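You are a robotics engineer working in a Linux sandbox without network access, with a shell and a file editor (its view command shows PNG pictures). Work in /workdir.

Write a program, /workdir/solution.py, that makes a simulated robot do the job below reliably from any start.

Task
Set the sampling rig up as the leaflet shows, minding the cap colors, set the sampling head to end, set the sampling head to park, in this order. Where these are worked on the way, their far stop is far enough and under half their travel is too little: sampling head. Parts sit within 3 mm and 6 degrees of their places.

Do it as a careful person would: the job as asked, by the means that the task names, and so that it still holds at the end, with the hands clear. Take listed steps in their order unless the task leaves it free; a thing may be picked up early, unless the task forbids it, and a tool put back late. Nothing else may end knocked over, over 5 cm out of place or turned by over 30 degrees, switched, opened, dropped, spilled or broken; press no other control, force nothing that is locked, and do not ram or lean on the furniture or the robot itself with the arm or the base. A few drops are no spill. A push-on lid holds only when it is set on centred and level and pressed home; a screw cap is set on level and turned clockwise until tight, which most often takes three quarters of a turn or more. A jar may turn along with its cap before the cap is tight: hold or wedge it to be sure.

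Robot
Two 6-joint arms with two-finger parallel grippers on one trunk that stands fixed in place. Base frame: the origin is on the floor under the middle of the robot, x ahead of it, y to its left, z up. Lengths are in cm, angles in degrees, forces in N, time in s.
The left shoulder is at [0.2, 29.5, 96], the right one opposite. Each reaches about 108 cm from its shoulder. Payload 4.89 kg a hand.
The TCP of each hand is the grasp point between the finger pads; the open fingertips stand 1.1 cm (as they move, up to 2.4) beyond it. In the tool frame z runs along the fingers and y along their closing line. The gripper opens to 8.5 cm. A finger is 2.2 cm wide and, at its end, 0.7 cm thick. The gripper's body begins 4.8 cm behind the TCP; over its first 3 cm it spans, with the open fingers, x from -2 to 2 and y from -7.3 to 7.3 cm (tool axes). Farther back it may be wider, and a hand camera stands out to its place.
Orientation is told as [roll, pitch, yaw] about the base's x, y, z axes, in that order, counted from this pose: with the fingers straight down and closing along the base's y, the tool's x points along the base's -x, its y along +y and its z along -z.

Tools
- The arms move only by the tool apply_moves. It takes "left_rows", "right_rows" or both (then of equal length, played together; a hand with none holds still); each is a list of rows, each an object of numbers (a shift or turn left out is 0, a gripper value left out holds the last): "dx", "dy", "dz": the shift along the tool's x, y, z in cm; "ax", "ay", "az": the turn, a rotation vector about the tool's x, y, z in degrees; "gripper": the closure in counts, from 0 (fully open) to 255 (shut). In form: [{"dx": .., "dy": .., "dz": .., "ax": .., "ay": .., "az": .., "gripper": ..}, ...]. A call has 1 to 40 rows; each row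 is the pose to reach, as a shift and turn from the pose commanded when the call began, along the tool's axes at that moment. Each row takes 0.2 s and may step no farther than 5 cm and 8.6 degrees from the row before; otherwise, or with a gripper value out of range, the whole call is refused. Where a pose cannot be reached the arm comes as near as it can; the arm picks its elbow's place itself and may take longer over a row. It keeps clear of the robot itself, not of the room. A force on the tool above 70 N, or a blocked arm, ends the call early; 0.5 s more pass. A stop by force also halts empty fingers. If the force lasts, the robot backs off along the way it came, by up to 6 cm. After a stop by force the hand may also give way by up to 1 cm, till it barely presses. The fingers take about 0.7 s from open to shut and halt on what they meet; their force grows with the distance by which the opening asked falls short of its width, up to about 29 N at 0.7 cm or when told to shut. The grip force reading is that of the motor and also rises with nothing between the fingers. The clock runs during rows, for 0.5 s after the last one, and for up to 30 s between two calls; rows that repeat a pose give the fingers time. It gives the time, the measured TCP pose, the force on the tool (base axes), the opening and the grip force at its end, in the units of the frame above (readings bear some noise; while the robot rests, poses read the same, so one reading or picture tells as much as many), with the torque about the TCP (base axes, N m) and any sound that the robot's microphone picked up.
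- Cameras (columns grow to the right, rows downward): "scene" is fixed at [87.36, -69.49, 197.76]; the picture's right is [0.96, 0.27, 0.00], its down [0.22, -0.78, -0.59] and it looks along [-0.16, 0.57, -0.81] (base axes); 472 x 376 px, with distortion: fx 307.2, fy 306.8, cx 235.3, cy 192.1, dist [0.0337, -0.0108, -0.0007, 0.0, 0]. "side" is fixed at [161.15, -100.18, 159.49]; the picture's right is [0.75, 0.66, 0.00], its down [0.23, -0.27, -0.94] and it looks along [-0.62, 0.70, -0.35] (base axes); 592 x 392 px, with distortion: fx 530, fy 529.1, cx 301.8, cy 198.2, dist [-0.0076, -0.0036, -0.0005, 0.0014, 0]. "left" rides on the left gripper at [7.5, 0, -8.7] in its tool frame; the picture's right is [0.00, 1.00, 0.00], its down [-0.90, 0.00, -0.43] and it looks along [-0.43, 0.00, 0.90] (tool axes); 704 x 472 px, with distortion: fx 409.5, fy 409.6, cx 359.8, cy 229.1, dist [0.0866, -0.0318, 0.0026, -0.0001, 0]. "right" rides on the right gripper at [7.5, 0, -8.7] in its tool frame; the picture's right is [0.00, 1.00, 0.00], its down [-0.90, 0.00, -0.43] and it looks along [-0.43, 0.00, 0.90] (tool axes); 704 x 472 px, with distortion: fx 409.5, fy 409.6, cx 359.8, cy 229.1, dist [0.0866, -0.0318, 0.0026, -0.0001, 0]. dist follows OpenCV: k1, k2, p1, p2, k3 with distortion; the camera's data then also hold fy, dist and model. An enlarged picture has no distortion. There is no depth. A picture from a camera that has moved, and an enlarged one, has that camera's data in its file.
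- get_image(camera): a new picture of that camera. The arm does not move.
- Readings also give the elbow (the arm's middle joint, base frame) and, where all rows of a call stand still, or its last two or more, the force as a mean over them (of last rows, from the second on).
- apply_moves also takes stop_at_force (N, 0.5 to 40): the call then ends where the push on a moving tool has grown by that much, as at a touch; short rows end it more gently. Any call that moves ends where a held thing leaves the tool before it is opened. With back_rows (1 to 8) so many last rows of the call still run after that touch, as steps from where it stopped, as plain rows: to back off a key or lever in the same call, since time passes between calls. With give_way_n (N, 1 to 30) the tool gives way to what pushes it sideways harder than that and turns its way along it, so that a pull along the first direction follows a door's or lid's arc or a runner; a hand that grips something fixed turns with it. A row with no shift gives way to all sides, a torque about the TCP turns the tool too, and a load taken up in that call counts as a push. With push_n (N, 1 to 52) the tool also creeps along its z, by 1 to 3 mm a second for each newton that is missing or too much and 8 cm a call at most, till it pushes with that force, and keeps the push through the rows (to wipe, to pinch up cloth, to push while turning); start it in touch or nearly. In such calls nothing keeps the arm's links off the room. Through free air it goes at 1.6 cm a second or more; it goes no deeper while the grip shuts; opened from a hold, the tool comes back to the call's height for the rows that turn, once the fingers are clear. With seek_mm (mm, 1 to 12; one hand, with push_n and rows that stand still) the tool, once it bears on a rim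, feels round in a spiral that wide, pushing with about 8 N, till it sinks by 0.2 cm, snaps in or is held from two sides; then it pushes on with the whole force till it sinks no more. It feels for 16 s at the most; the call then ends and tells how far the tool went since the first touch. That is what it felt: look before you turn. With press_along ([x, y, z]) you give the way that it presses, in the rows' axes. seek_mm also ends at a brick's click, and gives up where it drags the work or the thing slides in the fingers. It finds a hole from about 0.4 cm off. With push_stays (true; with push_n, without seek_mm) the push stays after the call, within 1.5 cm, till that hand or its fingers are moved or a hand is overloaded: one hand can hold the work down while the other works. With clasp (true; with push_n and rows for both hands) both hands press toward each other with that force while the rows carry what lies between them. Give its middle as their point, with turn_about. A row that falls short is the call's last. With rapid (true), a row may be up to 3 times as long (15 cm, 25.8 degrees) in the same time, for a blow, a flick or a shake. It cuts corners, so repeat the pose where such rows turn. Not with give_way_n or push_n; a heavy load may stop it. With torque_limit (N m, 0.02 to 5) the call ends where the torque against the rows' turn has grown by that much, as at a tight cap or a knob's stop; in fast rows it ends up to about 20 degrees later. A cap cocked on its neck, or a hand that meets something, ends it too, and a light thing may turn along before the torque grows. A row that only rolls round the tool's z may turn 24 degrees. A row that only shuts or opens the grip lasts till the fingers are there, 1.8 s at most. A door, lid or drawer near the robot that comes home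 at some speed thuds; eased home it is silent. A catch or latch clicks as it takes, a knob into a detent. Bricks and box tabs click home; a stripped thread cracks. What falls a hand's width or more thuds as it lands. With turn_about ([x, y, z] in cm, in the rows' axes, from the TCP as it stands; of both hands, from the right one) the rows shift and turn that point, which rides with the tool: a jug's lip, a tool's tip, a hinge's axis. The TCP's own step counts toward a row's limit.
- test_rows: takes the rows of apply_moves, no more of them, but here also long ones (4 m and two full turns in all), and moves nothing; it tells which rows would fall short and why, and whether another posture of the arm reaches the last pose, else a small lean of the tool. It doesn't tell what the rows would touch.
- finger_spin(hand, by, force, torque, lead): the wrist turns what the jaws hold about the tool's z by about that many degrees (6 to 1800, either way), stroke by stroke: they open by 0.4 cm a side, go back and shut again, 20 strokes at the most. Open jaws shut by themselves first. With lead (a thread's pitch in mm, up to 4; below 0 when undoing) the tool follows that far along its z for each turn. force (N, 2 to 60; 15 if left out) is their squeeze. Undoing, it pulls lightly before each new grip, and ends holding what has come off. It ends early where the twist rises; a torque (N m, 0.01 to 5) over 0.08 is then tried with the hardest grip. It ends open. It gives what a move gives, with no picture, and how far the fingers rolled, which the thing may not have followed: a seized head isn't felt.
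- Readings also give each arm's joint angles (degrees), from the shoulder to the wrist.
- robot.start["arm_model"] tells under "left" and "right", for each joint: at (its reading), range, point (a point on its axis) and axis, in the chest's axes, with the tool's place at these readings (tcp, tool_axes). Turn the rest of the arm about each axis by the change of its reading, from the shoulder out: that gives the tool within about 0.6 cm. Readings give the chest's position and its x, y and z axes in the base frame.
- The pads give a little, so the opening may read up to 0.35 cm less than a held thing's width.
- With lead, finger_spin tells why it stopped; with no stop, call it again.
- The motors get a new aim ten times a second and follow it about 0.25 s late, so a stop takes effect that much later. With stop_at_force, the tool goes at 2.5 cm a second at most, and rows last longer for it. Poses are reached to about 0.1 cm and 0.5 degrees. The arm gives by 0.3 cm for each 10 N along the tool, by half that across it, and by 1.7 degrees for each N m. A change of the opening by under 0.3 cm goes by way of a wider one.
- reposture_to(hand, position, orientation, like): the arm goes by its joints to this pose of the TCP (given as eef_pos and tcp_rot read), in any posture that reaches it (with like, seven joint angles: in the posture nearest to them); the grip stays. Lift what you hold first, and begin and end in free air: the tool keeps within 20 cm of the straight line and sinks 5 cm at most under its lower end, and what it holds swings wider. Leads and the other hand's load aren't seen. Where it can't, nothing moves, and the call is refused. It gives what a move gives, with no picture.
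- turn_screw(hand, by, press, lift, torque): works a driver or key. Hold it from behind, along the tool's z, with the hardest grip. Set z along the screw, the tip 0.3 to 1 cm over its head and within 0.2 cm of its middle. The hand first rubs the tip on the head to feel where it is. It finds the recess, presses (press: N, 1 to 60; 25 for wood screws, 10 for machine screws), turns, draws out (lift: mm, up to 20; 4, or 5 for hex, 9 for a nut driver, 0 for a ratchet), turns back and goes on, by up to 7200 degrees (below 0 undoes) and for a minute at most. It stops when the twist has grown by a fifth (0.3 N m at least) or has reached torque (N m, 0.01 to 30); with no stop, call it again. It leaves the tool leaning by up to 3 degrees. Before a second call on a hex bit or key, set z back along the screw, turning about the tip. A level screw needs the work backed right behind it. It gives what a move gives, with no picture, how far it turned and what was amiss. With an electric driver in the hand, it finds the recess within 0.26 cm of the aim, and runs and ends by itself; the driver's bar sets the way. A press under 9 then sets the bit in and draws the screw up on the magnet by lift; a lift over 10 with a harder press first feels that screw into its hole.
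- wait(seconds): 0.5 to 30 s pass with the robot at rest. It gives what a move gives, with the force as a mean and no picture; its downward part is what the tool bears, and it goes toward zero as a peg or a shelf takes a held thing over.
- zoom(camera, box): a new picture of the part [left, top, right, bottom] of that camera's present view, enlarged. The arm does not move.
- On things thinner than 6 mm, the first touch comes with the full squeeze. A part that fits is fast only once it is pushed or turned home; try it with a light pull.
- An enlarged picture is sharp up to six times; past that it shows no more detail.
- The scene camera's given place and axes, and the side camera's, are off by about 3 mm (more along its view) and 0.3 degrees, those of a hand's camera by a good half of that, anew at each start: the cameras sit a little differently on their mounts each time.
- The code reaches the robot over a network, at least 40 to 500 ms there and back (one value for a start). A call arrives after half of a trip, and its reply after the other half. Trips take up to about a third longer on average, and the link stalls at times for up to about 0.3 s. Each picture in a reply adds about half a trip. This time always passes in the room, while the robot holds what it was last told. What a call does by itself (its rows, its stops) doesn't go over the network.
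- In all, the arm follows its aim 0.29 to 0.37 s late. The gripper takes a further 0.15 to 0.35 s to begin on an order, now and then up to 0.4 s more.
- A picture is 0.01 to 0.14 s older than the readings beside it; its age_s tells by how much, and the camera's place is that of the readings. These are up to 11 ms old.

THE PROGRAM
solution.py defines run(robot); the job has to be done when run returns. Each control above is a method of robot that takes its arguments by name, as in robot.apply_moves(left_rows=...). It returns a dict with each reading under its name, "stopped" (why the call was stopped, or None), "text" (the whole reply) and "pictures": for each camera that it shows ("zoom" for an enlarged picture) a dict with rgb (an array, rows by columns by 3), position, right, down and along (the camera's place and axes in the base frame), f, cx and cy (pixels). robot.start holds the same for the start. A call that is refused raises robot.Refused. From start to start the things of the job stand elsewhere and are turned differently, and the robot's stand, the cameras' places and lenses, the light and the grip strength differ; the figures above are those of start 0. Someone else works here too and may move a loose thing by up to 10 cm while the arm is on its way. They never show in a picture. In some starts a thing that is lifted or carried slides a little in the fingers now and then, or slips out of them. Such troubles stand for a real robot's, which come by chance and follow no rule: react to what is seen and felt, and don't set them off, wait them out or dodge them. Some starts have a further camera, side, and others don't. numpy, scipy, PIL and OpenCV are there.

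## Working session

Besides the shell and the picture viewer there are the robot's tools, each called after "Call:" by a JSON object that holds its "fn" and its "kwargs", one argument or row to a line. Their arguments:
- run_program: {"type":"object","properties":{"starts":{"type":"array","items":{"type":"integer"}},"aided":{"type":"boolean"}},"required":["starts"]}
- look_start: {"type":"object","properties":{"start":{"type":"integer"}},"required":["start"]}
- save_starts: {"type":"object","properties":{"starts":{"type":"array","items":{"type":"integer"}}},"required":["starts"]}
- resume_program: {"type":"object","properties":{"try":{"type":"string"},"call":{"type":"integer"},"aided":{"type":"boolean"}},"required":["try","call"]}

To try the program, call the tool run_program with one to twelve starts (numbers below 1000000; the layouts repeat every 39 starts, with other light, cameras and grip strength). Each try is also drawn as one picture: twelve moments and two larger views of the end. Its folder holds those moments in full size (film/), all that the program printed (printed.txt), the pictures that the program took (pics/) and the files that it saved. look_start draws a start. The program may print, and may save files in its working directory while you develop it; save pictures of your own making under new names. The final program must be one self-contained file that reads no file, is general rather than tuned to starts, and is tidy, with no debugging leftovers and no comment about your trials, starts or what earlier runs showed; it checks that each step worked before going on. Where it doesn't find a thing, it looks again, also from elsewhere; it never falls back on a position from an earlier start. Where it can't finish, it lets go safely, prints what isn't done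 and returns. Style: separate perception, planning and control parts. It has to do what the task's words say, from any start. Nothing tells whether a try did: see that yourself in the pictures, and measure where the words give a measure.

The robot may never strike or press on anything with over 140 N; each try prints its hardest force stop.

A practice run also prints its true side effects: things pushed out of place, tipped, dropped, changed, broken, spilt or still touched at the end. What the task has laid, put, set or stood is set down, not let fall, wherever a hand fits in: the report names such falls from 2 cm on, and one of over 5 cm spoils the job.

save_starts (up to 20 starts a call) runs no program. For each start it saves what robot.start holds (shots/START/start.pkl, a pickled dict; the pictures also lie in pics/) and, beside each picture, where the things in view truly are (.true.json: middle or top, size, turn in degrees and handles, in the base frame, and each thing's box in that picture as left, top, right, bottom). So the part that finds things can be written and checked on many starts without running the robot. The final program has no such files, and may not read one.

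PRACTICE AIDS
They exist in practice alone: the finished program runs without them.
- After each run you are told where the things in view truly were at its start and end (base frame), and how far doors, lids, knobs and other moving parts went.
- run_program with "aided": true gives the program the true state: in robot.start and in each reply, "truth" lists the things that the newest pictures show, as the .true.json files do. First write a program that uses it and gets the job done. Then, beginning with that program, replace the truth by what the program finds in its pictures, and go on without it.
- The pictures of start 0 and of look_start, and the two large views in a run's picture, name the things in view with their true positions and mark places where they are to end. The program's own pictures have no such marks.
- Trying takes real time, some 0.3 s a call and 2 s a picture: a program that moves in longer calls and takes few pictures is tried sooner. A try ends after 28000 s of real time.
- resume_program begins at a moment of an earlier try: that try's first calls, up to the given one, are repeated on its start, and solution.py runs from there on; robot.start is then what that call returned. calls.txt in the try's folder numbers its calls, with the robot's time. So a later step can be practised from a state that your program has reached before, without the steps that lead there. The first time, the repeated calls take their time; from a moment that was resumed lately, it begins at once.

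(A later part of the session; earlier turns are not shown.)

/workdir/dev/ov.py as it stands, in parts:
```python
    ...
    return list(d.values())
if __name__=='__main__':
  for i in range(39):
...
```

View /workdir/v/ov0.png

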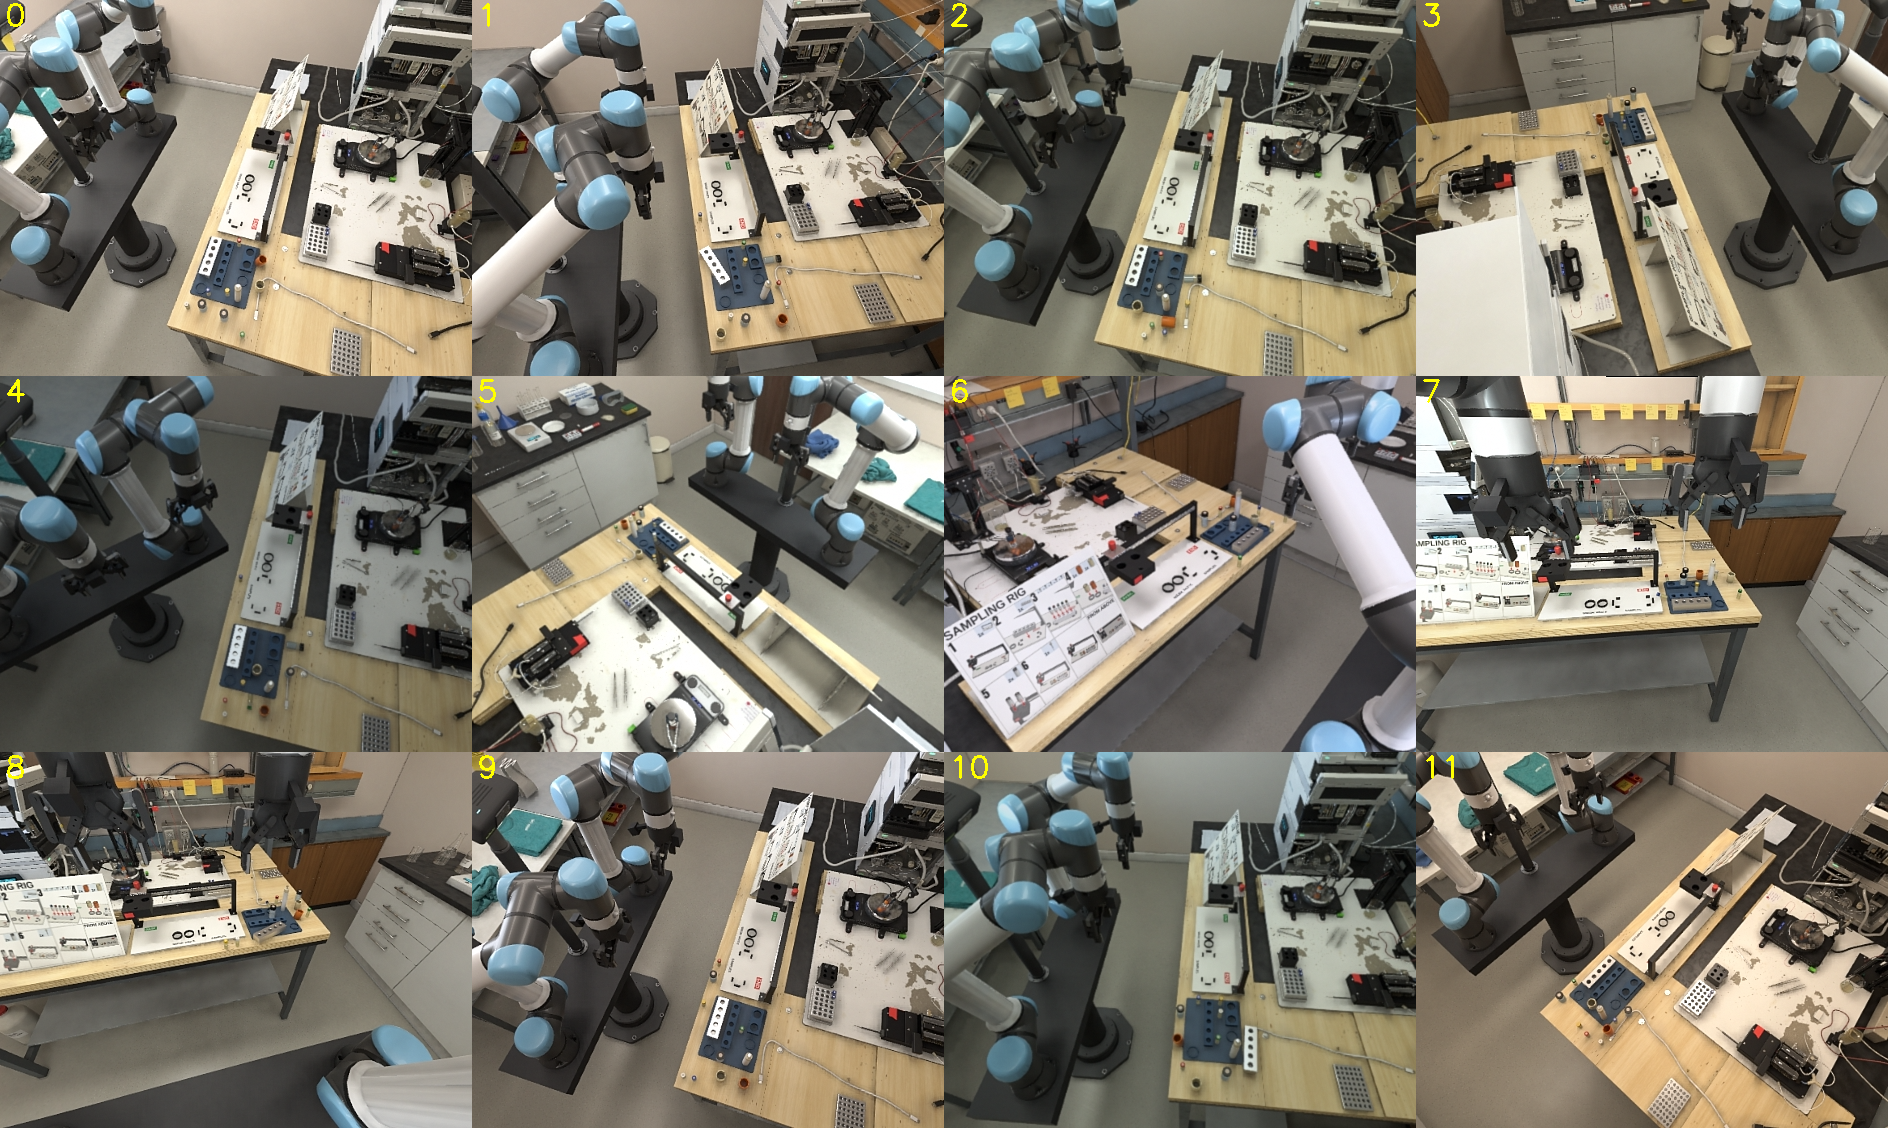

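View /workdir/v/ov12.png

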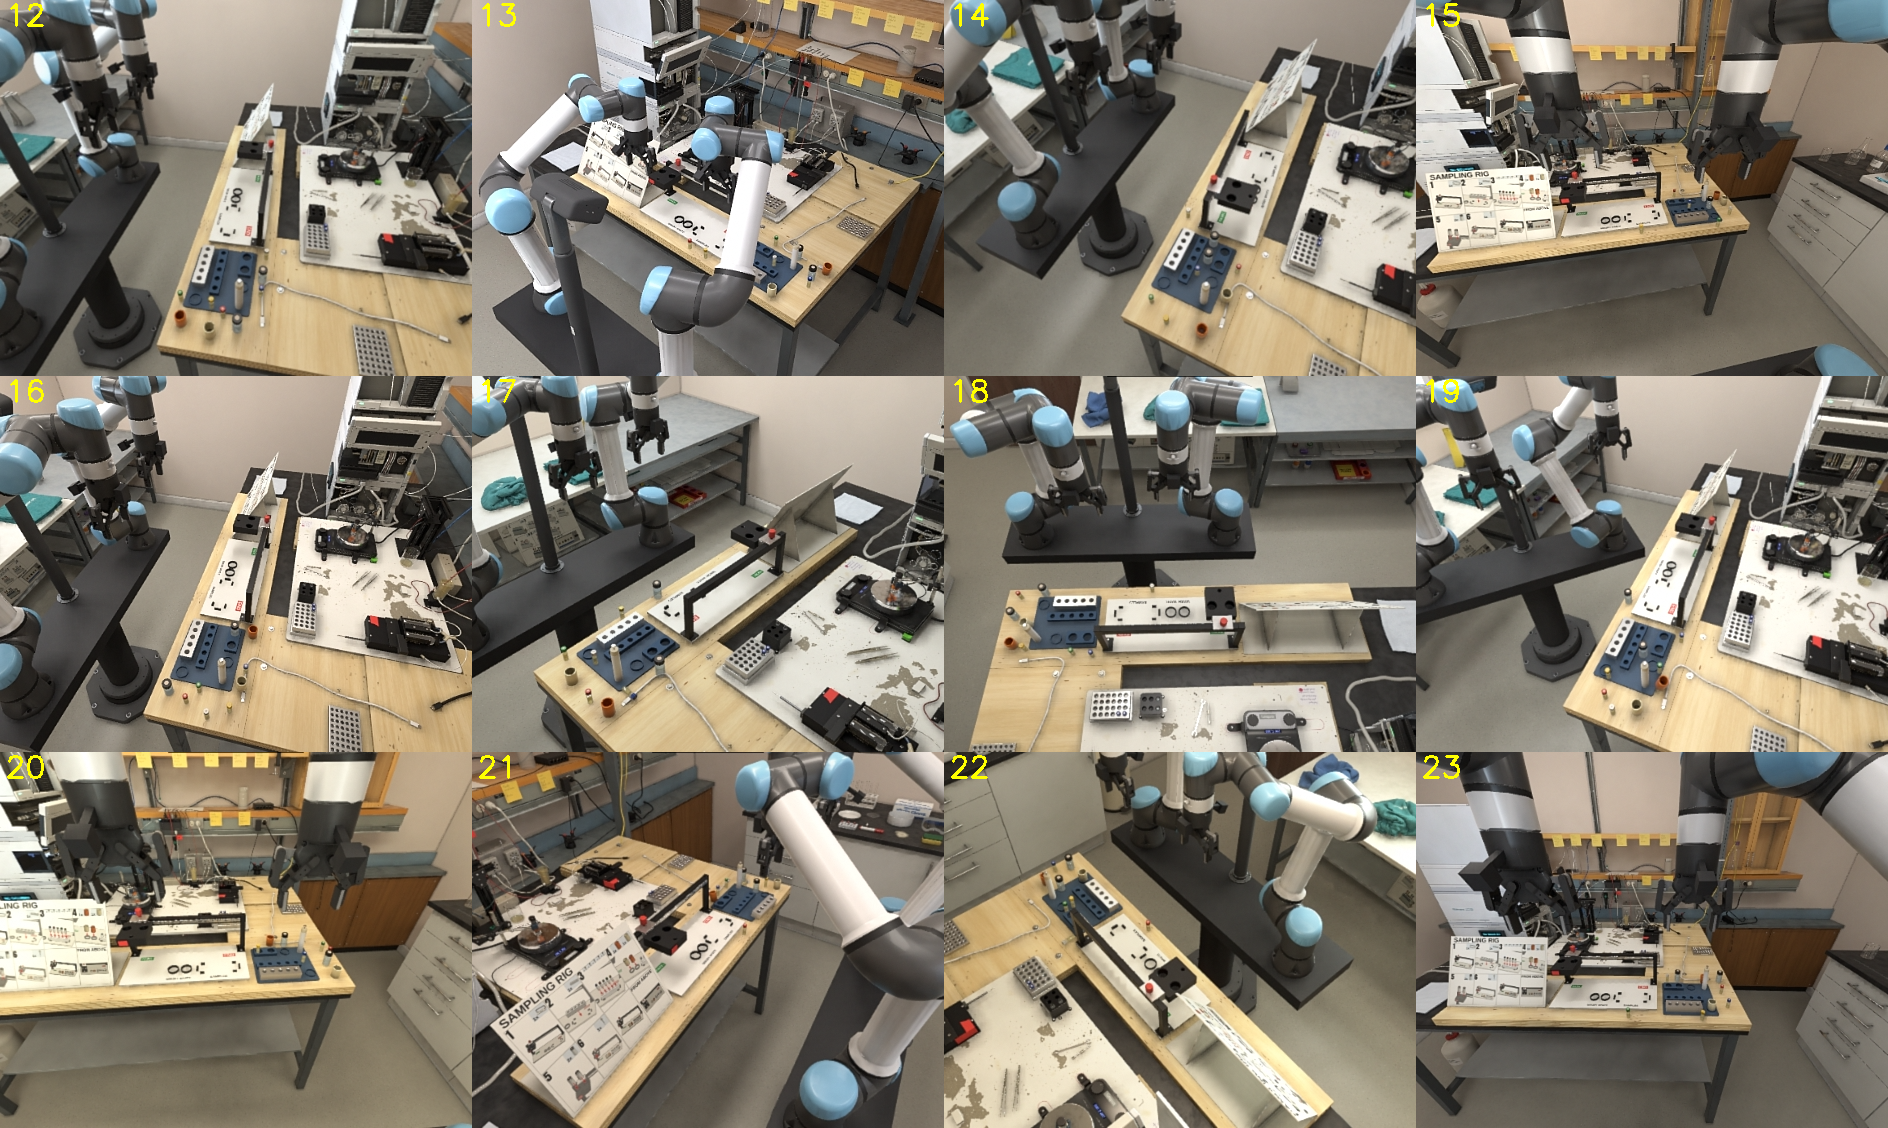

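View /workdir/v/ov24.png

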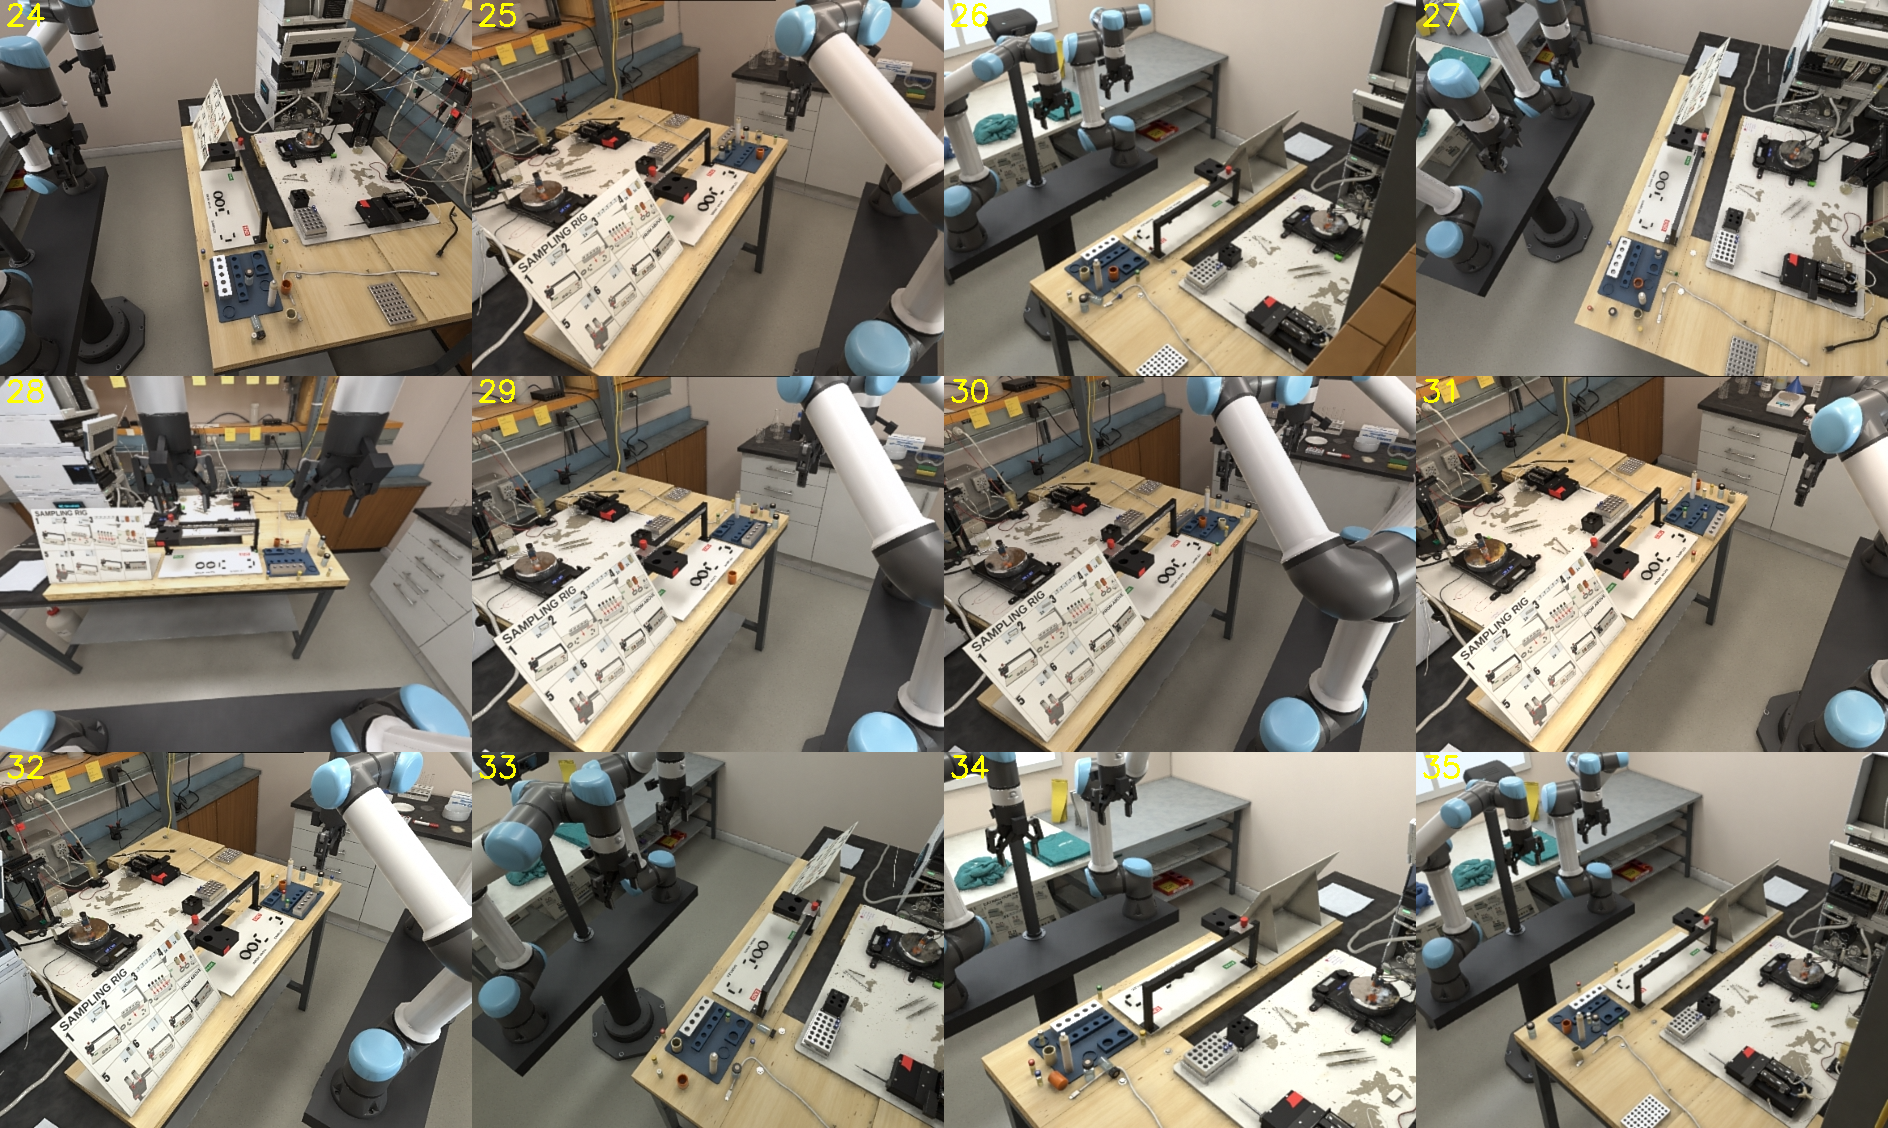

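```bash
cd /workdir; cat > dev/lib0.py <<'E'
import numpy as np, cv2, pickle, time
from scipy.spatial.transform import Rotation as Rot
R0=np.diag([-1.,1,-1])
def ori(roll=0,pitch=0,yaw=0):
    return Rot.from_euler('xyz',[roll,pitch,yaw],degrees=True).as_matrix()@R0
class Arm:
    def __init__(s,robot,side):
        s.r=robot; s.side=side; s.last=robot.start
        s.p=np.array(robot.start[side+'_eef_pos'],float); s.R=ori(*robot.start[side+'_tcp_rot'])
    def rows(s,p,R,step=4.,astep=8.,grip=None):
        d=s.R.T@(np.array(p,float)-s.p); rv=Rot.from_matrix(s.R.T@R).as_rotvec(degrees=True)
        n=max(1,int(np.ceil(max(np.linalg.norm(d)/step,np.linalg.norm(rv)/astep))))
        out=[]
        for i in range(1,n+1):
            k=i/n; r=dict(zip(['dx','dy','dz','ax','ay','az'],[float(v) for v in np.r_[d*k,rv*k]]))
            if grip is not None: r['gripper']=grip
            out.append(r)
        return out
    def go(s,p,R=None,step=4.,grip=None,**kw):
        if R is None: R=s.R
        rep=s.r.apply_moves(**{s.side+'_rows':s.rows(p,R,step,grip=grip)},**kw)
        s.p=np.array(p,float); s.R=R; s.last=rep
        print(s.side,'->',np.round(p,2),rep[s.side+'_eef_pos'],rep[s.side+'_tcp_rot'],rep['stopped'],list(rep.get('pictures',{})))
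        return rep
def cam_pose(target,dist,tilt,yaw):
    """tool pose so that the camera looks at target; tilt from straight down"""
    R=ori(0,-(tilt-25.45),yaw)
    along=R@np.array([-.4297,0,.903])
    c=np.array(target,float)-along*dist
    return c-R@np.array([7.5,0,-8.7]),R
E
cat dev/lib0.py > solution.py; cat >> solution.py <<'E'
def run(robot):
    L=Arm(robot,'left'); Rr=Arm(robot,'right')
    st=[x for x in robot.start['truth'] if 'stage' in x['name']][0]
    cx,cy,_=st['centre']
    rep=L.go(*cam_pose([cx,cy+48,104],48,55,0))
    print(rep['text'])
    p=robot.get_image(camera='left'); print(p['text']); print(p.keys())
    for b in ([120,70,360,240],[340,70,580,240],[120,220,360,400],[340,220,580,400]):
        z=robot.zoom(camera='left',box=b); print({k:(v if k!='rgb' else v.shape) for k,v in z['pictures']['zoom'].items()})
    Rr.go(*cam_pose([cx,cy-38,91],36,20,0))
    robot.get_image(camera='right')
    robot.zoom(camera='right',box=[200,100,520,330])
    L.go(*cam_pose([cx,cy+2,95],45,35,0))
    robot.get_image(camera='left')
E
```

```text
(no output)
```

Call:
{"fn": "run_program", "kwargs": {
  "starts": [0],
  "aided": true
}}

```text
start 0: the program ran to its end; ended at 14 s after 11 calls; force stops 0; side effects: none; picture: runs/003_start0/film.png
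truly, at the start (base frame, cm): sampling rig stage middle [74.5, 7.5, 99.4], turned -90.0 degrees; five-well block middle [65.7, -26.7, 92.6], turned -90.0 degrees; green-capped screening vial middle [83.6, -49.3, 93.0], turned -48.0 degrees; white-capped screening vial middle [63.8, -45.6, 93.0], turned -13.0 degrees; yellow-capped screening vial middle [75.3, -37.9, 93.6], turned -7.0 degrees; red-capped screening vial middle [74.3, -19.0, 93.6], turned 90.0 degrees; blue-capped screening vial middle [69.1, -39.5, 93.6], turned -23.0 degrees; black-capped rinse vial middle [68.8, -44.4, 93.8], turned 79.0 degrees; black-capped rinse vial middle [76.5, -45.4, 93.8], turned 158.0 degrees; cream wash cup middle [85.4, -32.7, 92.8], turned -136.0 degrees; orange waste cup middle [83.6, -23.7, 93.1], turned 39.0 degrees; sampling syringe middle [79.1, -38.3, 97.8], turned -90.0 degrees; sampling head middle [75.2, 23.7, 106.9], slid to 0.0 (shut 0.0, open 32.4)
truly, at the end (base frame, cm): sampling rig stage middle [74.5, 7.5, 99.4], turned -90.0 degrees; five-well block middle [65.7, -26.7, 92.6], turned -90.0 degrees; green-capped screening vial middle [83.6, -49.3, 93.0], turned -48.0 degrees; white-capped screening vial middle [63.8, -45.6, 93.0], turned -13.0 degrees; yellow-capped screening vial middle [75.3, -37.9, 93.6], turned -7.0 degrees; red-capped screening vial middle [74.3, -19.0, 93.6], turned 90.0 degrees; blue-capped screening vial middle [69.1, -39.5, 93.6], turned -23.0 degrees; black-capped rinse vial middle [68.8, -44.4, 93.8], turned 79.0 degrees; black-capped rinse vial middle [76.5, -45.4, 93.8], turned 158.0 degrees; cream wash cup middle [85.4, -32.7, 92.8], turned -136.0 degrees; orange waste cup middle [83.6, -23.7, 93.1], turned 39.0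 degrees; sampling syringe middle [79.1, -38.3, 97.8], turned -90.0 degrees; sampling head middle [75.2, 23.7, 106.9], slid to 0.0 (shut 0.0, open 32.4); rig parts board middle [72.5, -29.5, 96.0], turned -90.0 degrees; white data connector middle [86.3, -41.8, 91.0], turned -85.0 degrees; aluminum vial block middle [102.2, -10.8, 94.0], turned -90.0 degrees
truly, parts that move: sampling head slides from 0 (shut) to 324 (open) mm: 0 at the start, 0 to 0 on the way, 0 at the end
left -> [ 46.    55.5  127.66] [45.89, 55.5, 127.54] [0.1, -29.6, -0.1] None []
t: 3.3
left_eef_pos: [45.89, 55.5, 127.54]
left_tcp_rot: [0.1, -29.6, -0.1]
left_wrist_force: [1.1, 0.0, 0.2]
left_wrist_torque: [0.0, 0.01, 0.01]
left_finger_gap: 8.52
left_grasp_force: 0.0
left_joint angles: [-51.3, -26.6, 0.0, 100.0, 93.0, 67.4, -47.4]
left_elbow: [-5.52, 26.56, 134.05]
right_eef_pos: [33.28, -19.95, 133.85]
right_tcp_rot: [0.0, 0.0, 0.0]
right_wrist_force: [-0.4, -0.4, 0.3]
right_wrist_torque: [-0.01, 0.0, -0.01]
right_finger_gap: 8.53
right_grasp_force: 0.0
right_joint angles: [16.5, -14.6, 0.0, 72.3, 57.7, 90.0, 16.5]
right_elbow: [-4.6, -44.05, 136.98]
left joints allow a turn about the tool's z of: [120.0, -220.0]
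chest position: [0.01, 0.02, 96.02]
chest axes: [[1.0, 0.0, 0.0], [0.0, 1.0, 0.0], [0.0, 0.0, 1.0]]
taken
dict_keys(['stopped', 'text', 'taken', 'truth', 'pictures'])
{'position': array([ 35.12,  55.48, 131.43]), 'right': array([9.0e-04, 1.0e+00, 1.1e-03]), 'down': array([ 0.5737, -0.0014,  0.8191]), 'along': array([ 8.191e-01, -1.000e-04, -5.737e-01]), 'f': 1151.0, 'cx': 680.2, 'cy': 442.9, 'age_s': 0.035, 'rgb': (474, 704, 3)}
{'position': array([ 35.12,  55.48, 131.44]), 'right': array([9.0e-04, 1.0e+00, 1.1e-03]), 'down': array([ 0.5737, -0.0014,  0.8191]), 'along': array([ 8.191e-01, -1.000e-04, -5.737e-01]), 'f': 1151.0, 'cx': 76.8, 'cy': 442.9, 'age_s': 0.027, 'rgb': (474, 704, 3)}
{'position': array([ 35.12,  55.47, 131.44]), 'right': array([9.0e-04, 1.0e+00, 1.1e-03]), 'down': array([ 0.5737, -0.0014,  0.8191]), 'along': array([ 8.191e-01, -1.000e-04, -5.737e-01]), 'f': 1094.2, 'cx': 664.1, 'cy': 24.5, 'age_s': 0.046, 'rgb': (474, 704, 3)}
{'position': array([ 35.12,  55.48, 131.44]), 'right': array([9.0e-04, 1.0e+00, 1.1e-03]), 'down': array([ 0.5738, -0.0014,  0.819 ]), 'along': array([ 8.190e-01, -1.000e-04, -5.738e-01]), 'f': 1094.2, 'cx': 90.3, 'cy': 24.5, 'age_s': 0.027, 'rgb': (474, 704, 3)}
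right -> [ 68.83 -30.5  115.46] [68.95, -30.69, 115.56] [0.0, 5.6, 0.1] None []
left -> [ 57.53   9.5  124.53] [57.44, 9.41, 124.52] [-0.1, -9.7, 0.2] None []
```

```bash
cd /workdir; ls -R runs/003_start0; cat runs/003_start0/calls.txt
```

```text
runs/003_start0:
calls.txt
film
film.png
pics
printed.txt
solution.py

runs/003_start0/film:
00_0s.png
01_0s.png
02_5s.png
03_5s.png
04_5s.png
05_5s.png
06_13s.png
07_13s.png
08_13s.png
09_13s.png
10_14s.png
11_14s.png

runs/003_start0/pics:
000_left.json
000_left.png
000_right.json
000_right.png
000_scene.json
000_scene.png
000_side.json
000_side.png
002_left.json
002_left.png
003_zoom.json
003_zoom.png
004_zoom.json
004_zoom.png
005_zoom.json
005_zoom.png
007_zoom.json
007_zoom.png
009_right.json
009_right.png
010_zoom.json
010_zoom.png
013_left.json
013_left.png
1 3.3 s apply_moves
2 3.6 s get_image
3 4.1 s zoom
4 4.6 s zoom
5 5.0 s zoom
6 5.5 s zoom
7 8.9 s apply_moves
8 9.2 s get_image
9 9.7 s zoom
10 13.2 s apply_moves
11 13.5 s get_image
```

View /workdir/runs/003_start0/film.png

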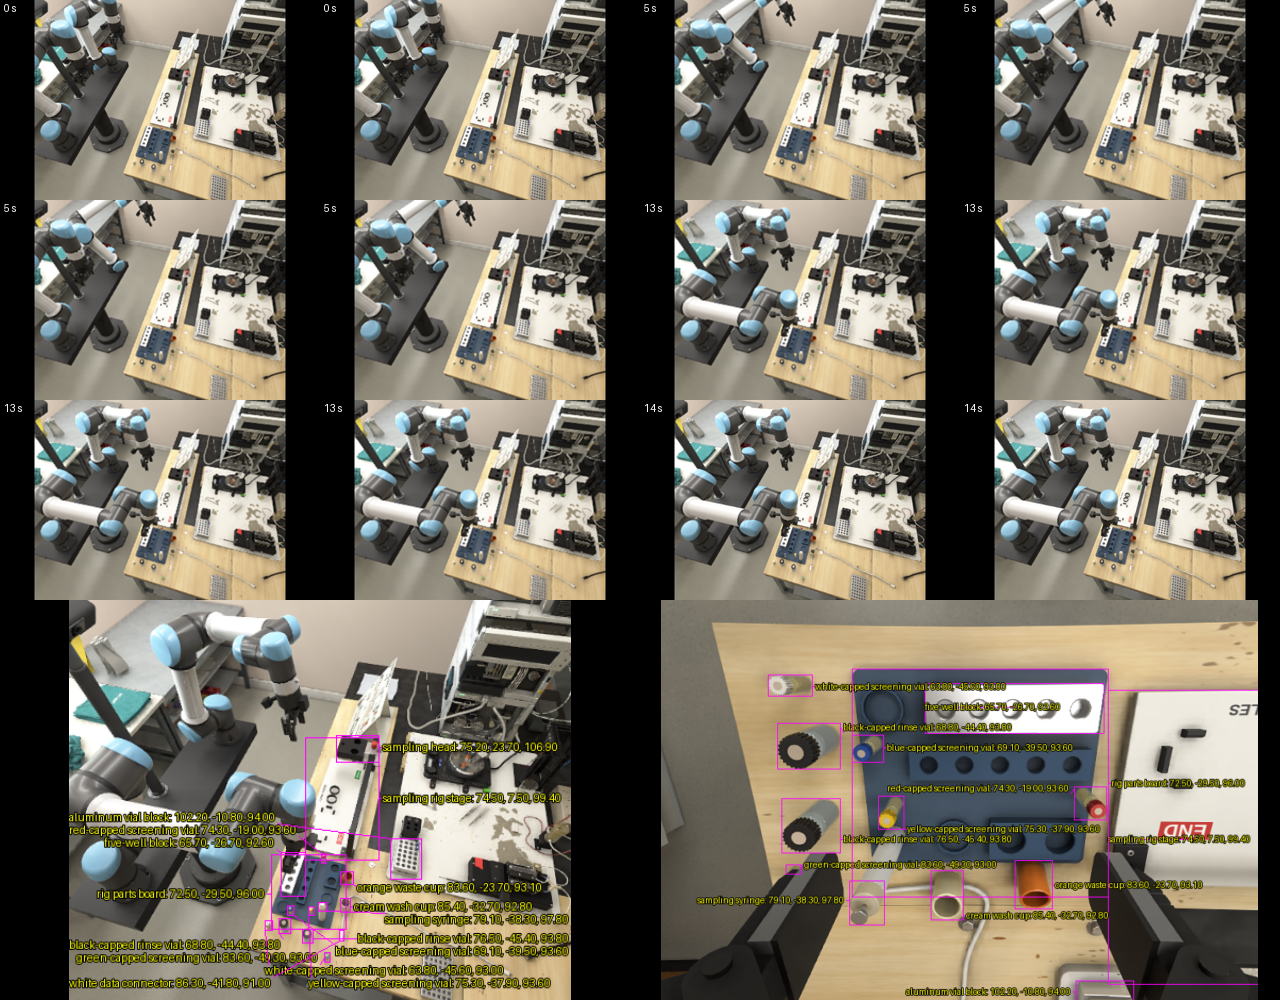

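```bash
cd /workdir; python3 - <<'E'
import cv2,numpy as np
P='runs/003_start0/pics/'
r=lambda n: cv2.resize(cv2.imread(P+n+'.png'),(704,472))[::-1,::-1]
cv2.imwrite('v/a.png',np.vstack([np.hstack([r('002_left'),r('013_left')]),np.hstack([r('007_zoom'),r('005_zoom')]),np.hstack([r('004_zoom'),r('003_zoom')])]))
E
```

```text
(no output)
```

View /workdir/v/a.png

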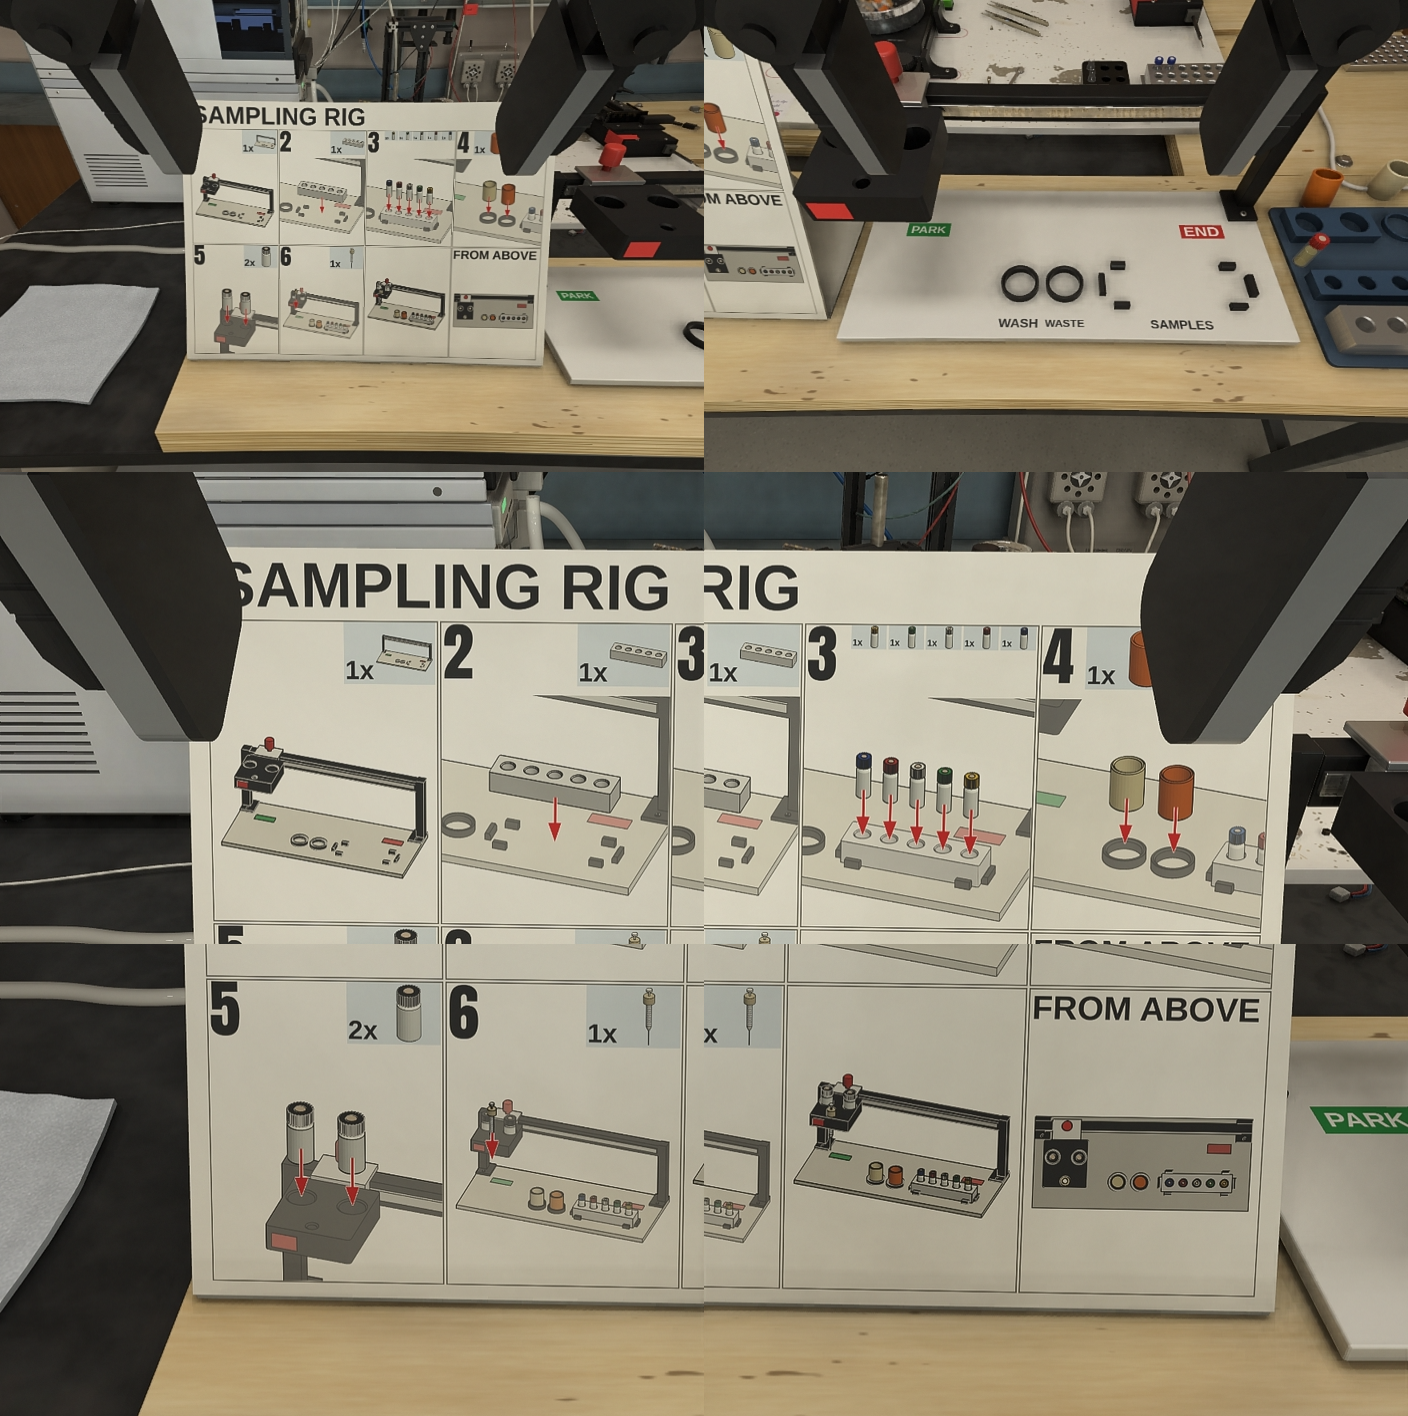

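```bash
cd /workdir; cat >> dev/lib0.py <<'E'
def proj(pic,P):
    d=np.array(P,float)-pic['position']; x=d@pic['right']/(d@pic['along']); y=d@pic['down']/(d@pic['along'])
    return np.array([pic['f']*x+pic['cx'],pic['f']*y+pic['cy']])
LOG=[]
def shot(robot,cam,tag,box=None):
    rep=robot.get_image(camera=cam) if box is None else robot.zoom(camera=cam,box=[float(b) for b in box])
    pic=list(rep['pictures'].values())[0]
    LOG.append(dict(tag=tag,pic=pic,truth=rep.get('truth')))
    return pic
def zoom_at(robot,cam,tag,pic,P,w):
    u=proj(pic,P); H,W=pic['rgb'].shape[:2]; h=w*H/W
    l=np.clip(u[0]-w/2,0,W-w); t=np.clip(u[1]-h/2,0,H-h)
    return shot(robot,cam,tag,[l,t,l+w,t+h])
def save():
    pickle.dump(LOG,open('log.pkl','wb'))
E
cat dev/lib0.py > solution.py; cat >> solution.py <<'E'
def run(robot):
    L=Arm(robot,'left'); Rr=Arm(robot,'right')
    st=[x for x in robot.start['truth'] if 'stage' in x['name']][0]
    cx,cy,_=st['centre']
    c=np.array([cx,cy,0])
    L.go(*cam_pose(c+[0,18,106],32,8,0))
    p=shot(robot,'left','head_top'); zoom_at(robot,'left','head_top_z',p,c+[0,16,108],240)
    L.go(*cam_pose(c+[0,16,106],35,60,0))
    p=shot(robot,'left','head_front'); zoom_at(robot,'left','head_front_z',p,c+[0,16,106],240)
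    L.go(*cam_pose(c+[0,-5,91],42,10,0))
    p=shot(robot,'left','stage_top'); zoom_at(robot,'left','stage_top_z',p,c+[-4,-10,91],200); zoom_at(robot,'left','stage_top_z2',p,c+[-4,2,91],200)
    L.go(*cam_pose(c+[0,-8,93],35,60,0))
    p=shot(robot,'left','stage_front'); zoom_at(robot,'left','stage_front_z',p,c+[-4,-6,91],280)
    L.go(c+[-30,25,130],ori())
    Rr.go(*cam_pose(c+[0,-38,91],36,5,0))
    p=shot(robot,'right','tray_top'); zoom_at(robot,'right','tray_top_z',p,c+[-2,-37,91],320)
    Rr.go(*cam_pose(c+[0,-42,95],35,60,0))
    p=shot(robot,'right','tray_front'); zoom_at(robot,'right','tray_front_z',p,c+[-2,-37,91],320); zoom_at(robot,'right','syr_z',p,c+[4.6,-45.8,98],240)
    zoom_at(robot,'right','vials_z',p,c+[-6,-50,94],160)
    Rr.go(*cam_pose(c+[3,-46,97],35,72,60))
    p=shot(robot,'right','tray_side'); zoom_at(robot,'right','syr_z2',p,c+[4.6,-45.8,98],260)
    save()
E
cat > dev/show.py <<'E'
import pickle,sys,cv2,numpy as np
def sheet(ims,cols=2,w=704,h=472,flip=True,labels=None):
    out=[]
    for k,im in enumerate(ims):
        im=im[::-1,::-1] if flip else im
        s=min(w/im.shape[1],h/im.shape[0]); im=cv2.resize(np.ascontiguousarray(im),None,fx=s,fy=s,interpolation=cv2.INTER_AREA if s<1 else cv2.INTER_CUBIC)
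        c=np.zeros((h,w,3),np.uint8); c[:im.shape[0],:im.shape[1]]=im[:h,:w]
        if labels: cv2.putText(c,str(labels[k]),(4,16),0,.55,(0,255,255),2 if w>400 else 1)
        out.append(c)
    while len(out)%cols: out.append(np.zeros((h,w,3),np.uint8))
    return np.vstack([np.hstack(out[i:i+cols]) for i in range(0,len(out),cols)])
if __name__=='__main__':
    L=pickle.load(open(sys.argv[1],'rb'))
    idx=[int(a) for a in sys.argv[2:]] or range(len(L))
    print([(i,l['tag']) for i,l in enumerate(L)])
    cv2.imwrite('/workdir/v/a.png',sheet([L[i]['pic']['rgb'][:,:,::-1] for i in idx],labels=[L[i]['tag'] for i in idx]))
E
```

```text
(no output)
```

Call:
{"fn": "run_program", "kwargs": {
  "starts": [0],
  "aided": true
}}

```text
start 0: the program ran to its end; ended at 32 s after 25 calls; force stops 0; side effects: none; picture: runs/004_start0/film.png
truly, at the start (base frame, cm): sampling rig stage middle [74.5, 7.5, 99.4], turned -90.0 degrees; five-well block middle [65.7, -26.7, 92.6], turned -90.0 degrees; green-capped screening vial middle [83.6, -49.3, 93.0], turned -48.0 degrees; white-capped screening vial middle [63.8, -45.6, 93.0], turned -13.0 degrees; yellow-capped screening vial middle [75.3, -37.9, 93.6], turned -7.0 degrees; red-capped screening vial middle [74.3, -19.0, 93.6], turned 90.0 degrees; blue-capped screening vial middle [69.1, -39.5, 93.6], turned -23.0 degrees; black-capped rinse vial middle [68.8, -44.4, 93.8], turned 79.0 degrees; black-capped rinse vial middle [76.5, -45.4, 93.8], turned 158.0 degrees; cream wash cup middle [85.4, -32.7, 92.8], turned -136.0 degrees; orange waste cup middle [83.6, -23.7, 93.1], turned 39.0 degrees; sampling syringe middle [79.1, -38.3, 97.8], turned -90.0 degrees; sampling head middle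 [75.2, 23.7, 106.9], slid to 0.0 (shut 0.0, open 32.4)
truly, at the end (base frame, cm): sampling rig stage middle [74.5, 7.5, 99.4], turned -90.0 degrees; five-well block middle [65.7, -26.7, 92.6], turned -90.0 degrees; green-capped screening vial middle [83.6, -49.3, 93.0], turned -48.0 degrees; white-capped screening vial middle [63.8, -45.6, 93.0], turned -13.0 degrees; yellow-capped screening vial middle [75.3, -37.9, 93.6], turned -7.0 degrees; red-capped screening vial middle [74.3, -19.0, 93.6], turned 90.0 degrees; blue-capped screening vial middle [69.1, -39.5, 93.6], turned -23.0 degrees; black-capped rinse vial middle [68.8, -44.4, 93.8], turned 79.0 degrees; black-capped rinse vial middle [76.5, -45.4, 93.8], turned 158.0 degrees; cream wash cup middle [85.4, -32.7, 92.8], turned -136.0 degrees; orange waste cup middle [83.6, -23.7, 93.1], turned 39.0 degrees; sampling syringe middle [79.1, -38.3, 97.8], turned -90.0 degrees; sampling head middle [75.2, 23.7, 106.9], slid to 0.0 (shut 0.0, open 32.4); white data connector middle [86.3, -41.8, 91.0], turned -85.0 degrees; rig parts board middle [72.5, -29.5, 96.0], turned -90.0 degrees
truly, parts that move: sampling head slides from 0 (shut) to 324 (open) mm: 0 at the start, 0 to 0 on the way, 0 at the end
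left -> [ 74.59  25.5  127.14] [66.06, 22.75, 128.38] [-0.2, 13.3, -0.1] None []
left -> [ 55.3   23.5  120.59] [47.13, 20.62, 120.58] [-0.3, -38.9, 0.0] None []
left -> [ 72.12   2.5  121.98] [63.17, 0.62, 123.16] [-0.4, 9.3, 0.0] None []
left -> [ 55.3   -0.5  107.59] [47.83, -2.63, 107.03] [-0.6, -40.7, 0.4] None []
left -> [ 44.5  32.5 130. ] [34.67, 30.59, 128.02] [-0.7, -6.5, -0.1] None []
right -> [ 75.35 -30.5  116.09] [74.71, -30.29, 116.14] [0.0, 19.9, 0.1] None []
right -> [ 55.3  -34.5  109.59] [54.51, -34.37, 109.83] [0.0, -35.1, 0.0] None []
right -> [ 66.59 -57.39 107.28] [65.85, -57.37, 107.37] [-0.4, -46.8, 60.2] None []
```

```bash
cd /workdir; ls runs/004_start0; python3 dev/show.py runs/004_start0/log.pkl 0 1 2 3 5 6
```

```text
calls.txt
film
film.png
log.pkl
pics
printed.txt
solution.py
[(0, 'head_top'), (1, 'head_top_z'), (2, 'head_front'), (3, 'head_front_z'), (4, 'stage_top'), (5, 'stage_top_z'), (6, 'stage_top_z2'), (7, 'stage_front'), (8, 'stage_front_z'), (9, 'tray_top'), (10, 'tray_top_z'), (11, 'tray_front'), (12, 'tray_front_z'), (13, 'syr_z'), (14, 'vials_z'), (15, 'tray_side'), (16, 'syr_z2')]
```

View /workdir/v/a.png

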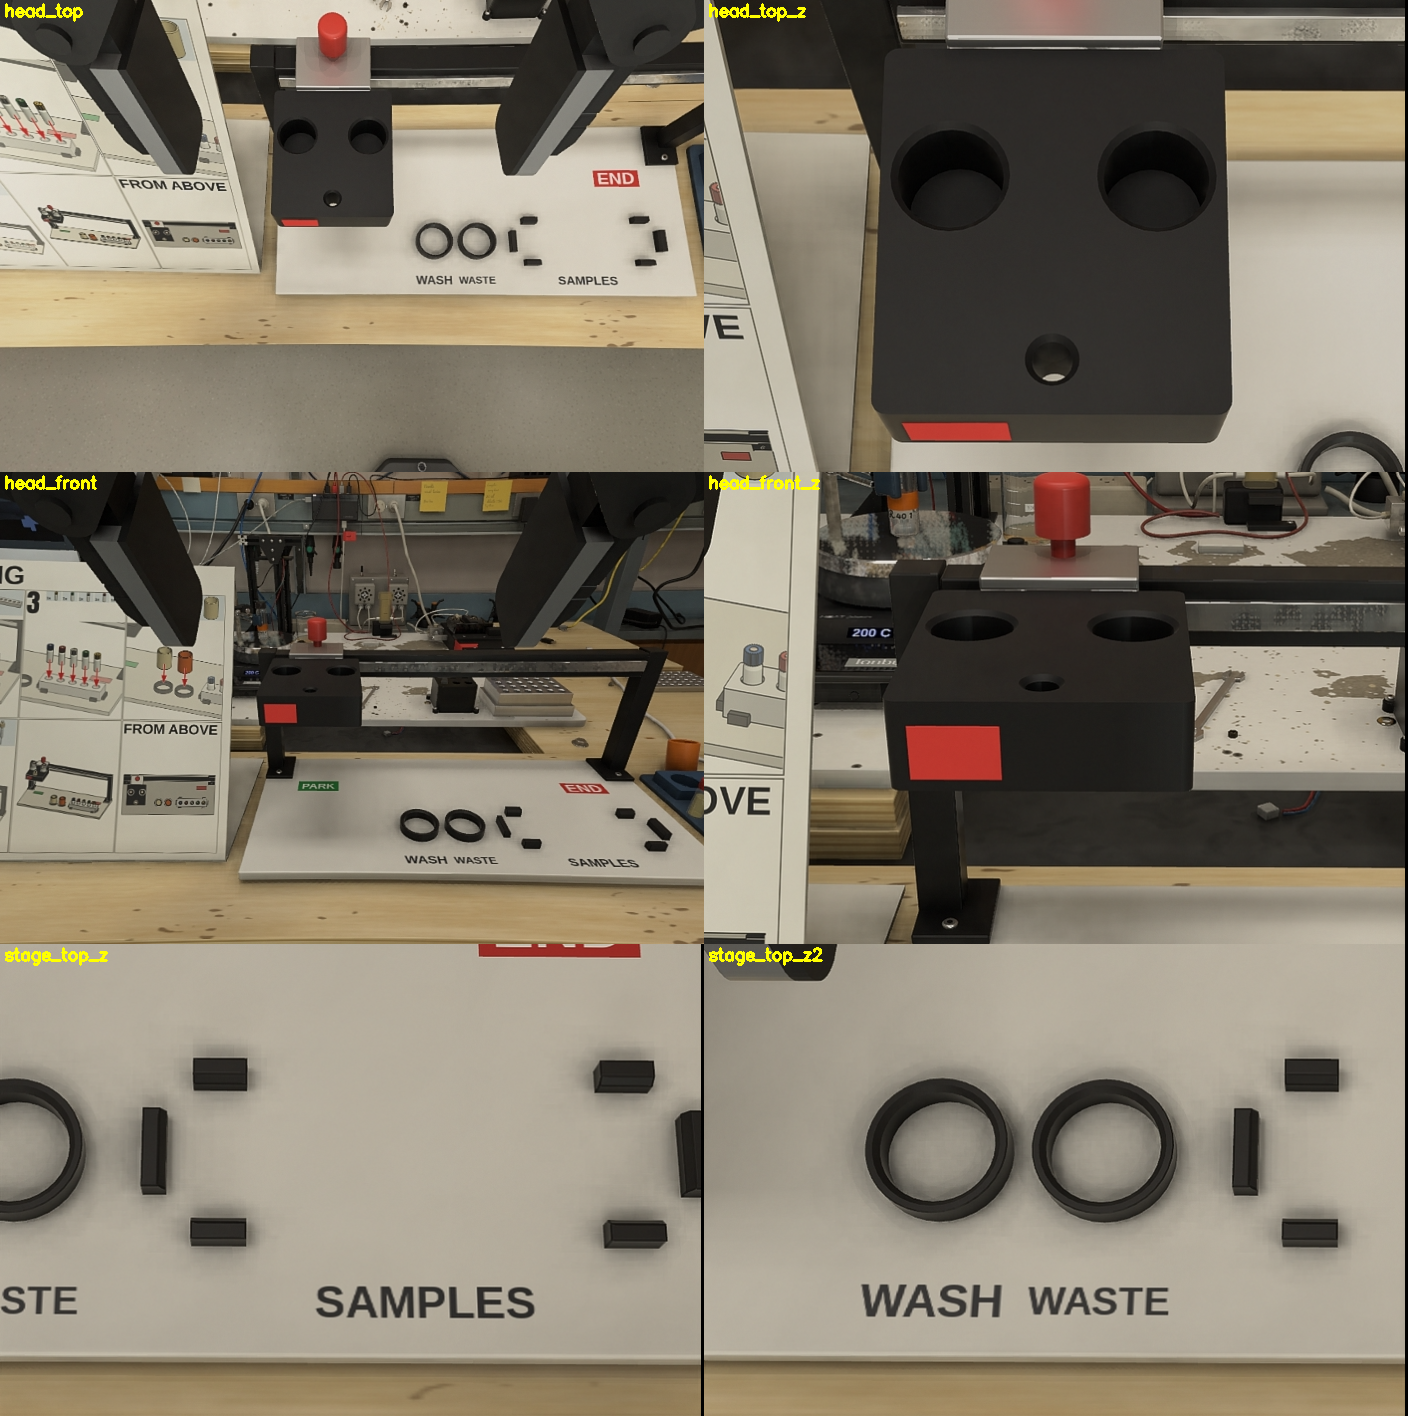

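```bash
cd /workdir; python3 dev/show.py runs/004_start0/log.pkl 9 10 12 13 14 16
```

```text
[(0, 'head_top'), (1, 'head_top_z'), (2, 'head_front'), (3, 'head_front_z'), (4, 'stage_top'), (5, 'stage_top_z'), (6, 'stage_top_z2'), (7, 'stage_front'), (8, 'stage_front_z'), (9, 'tray_top'), (10, 'tray_top_z'), (11, 'tray_front'), (12, 'tray_front_z'), (13, 'syr_z'), (14, 'vials_z'), (15, 'tray_side'), (16, 'syr_z2')]
```

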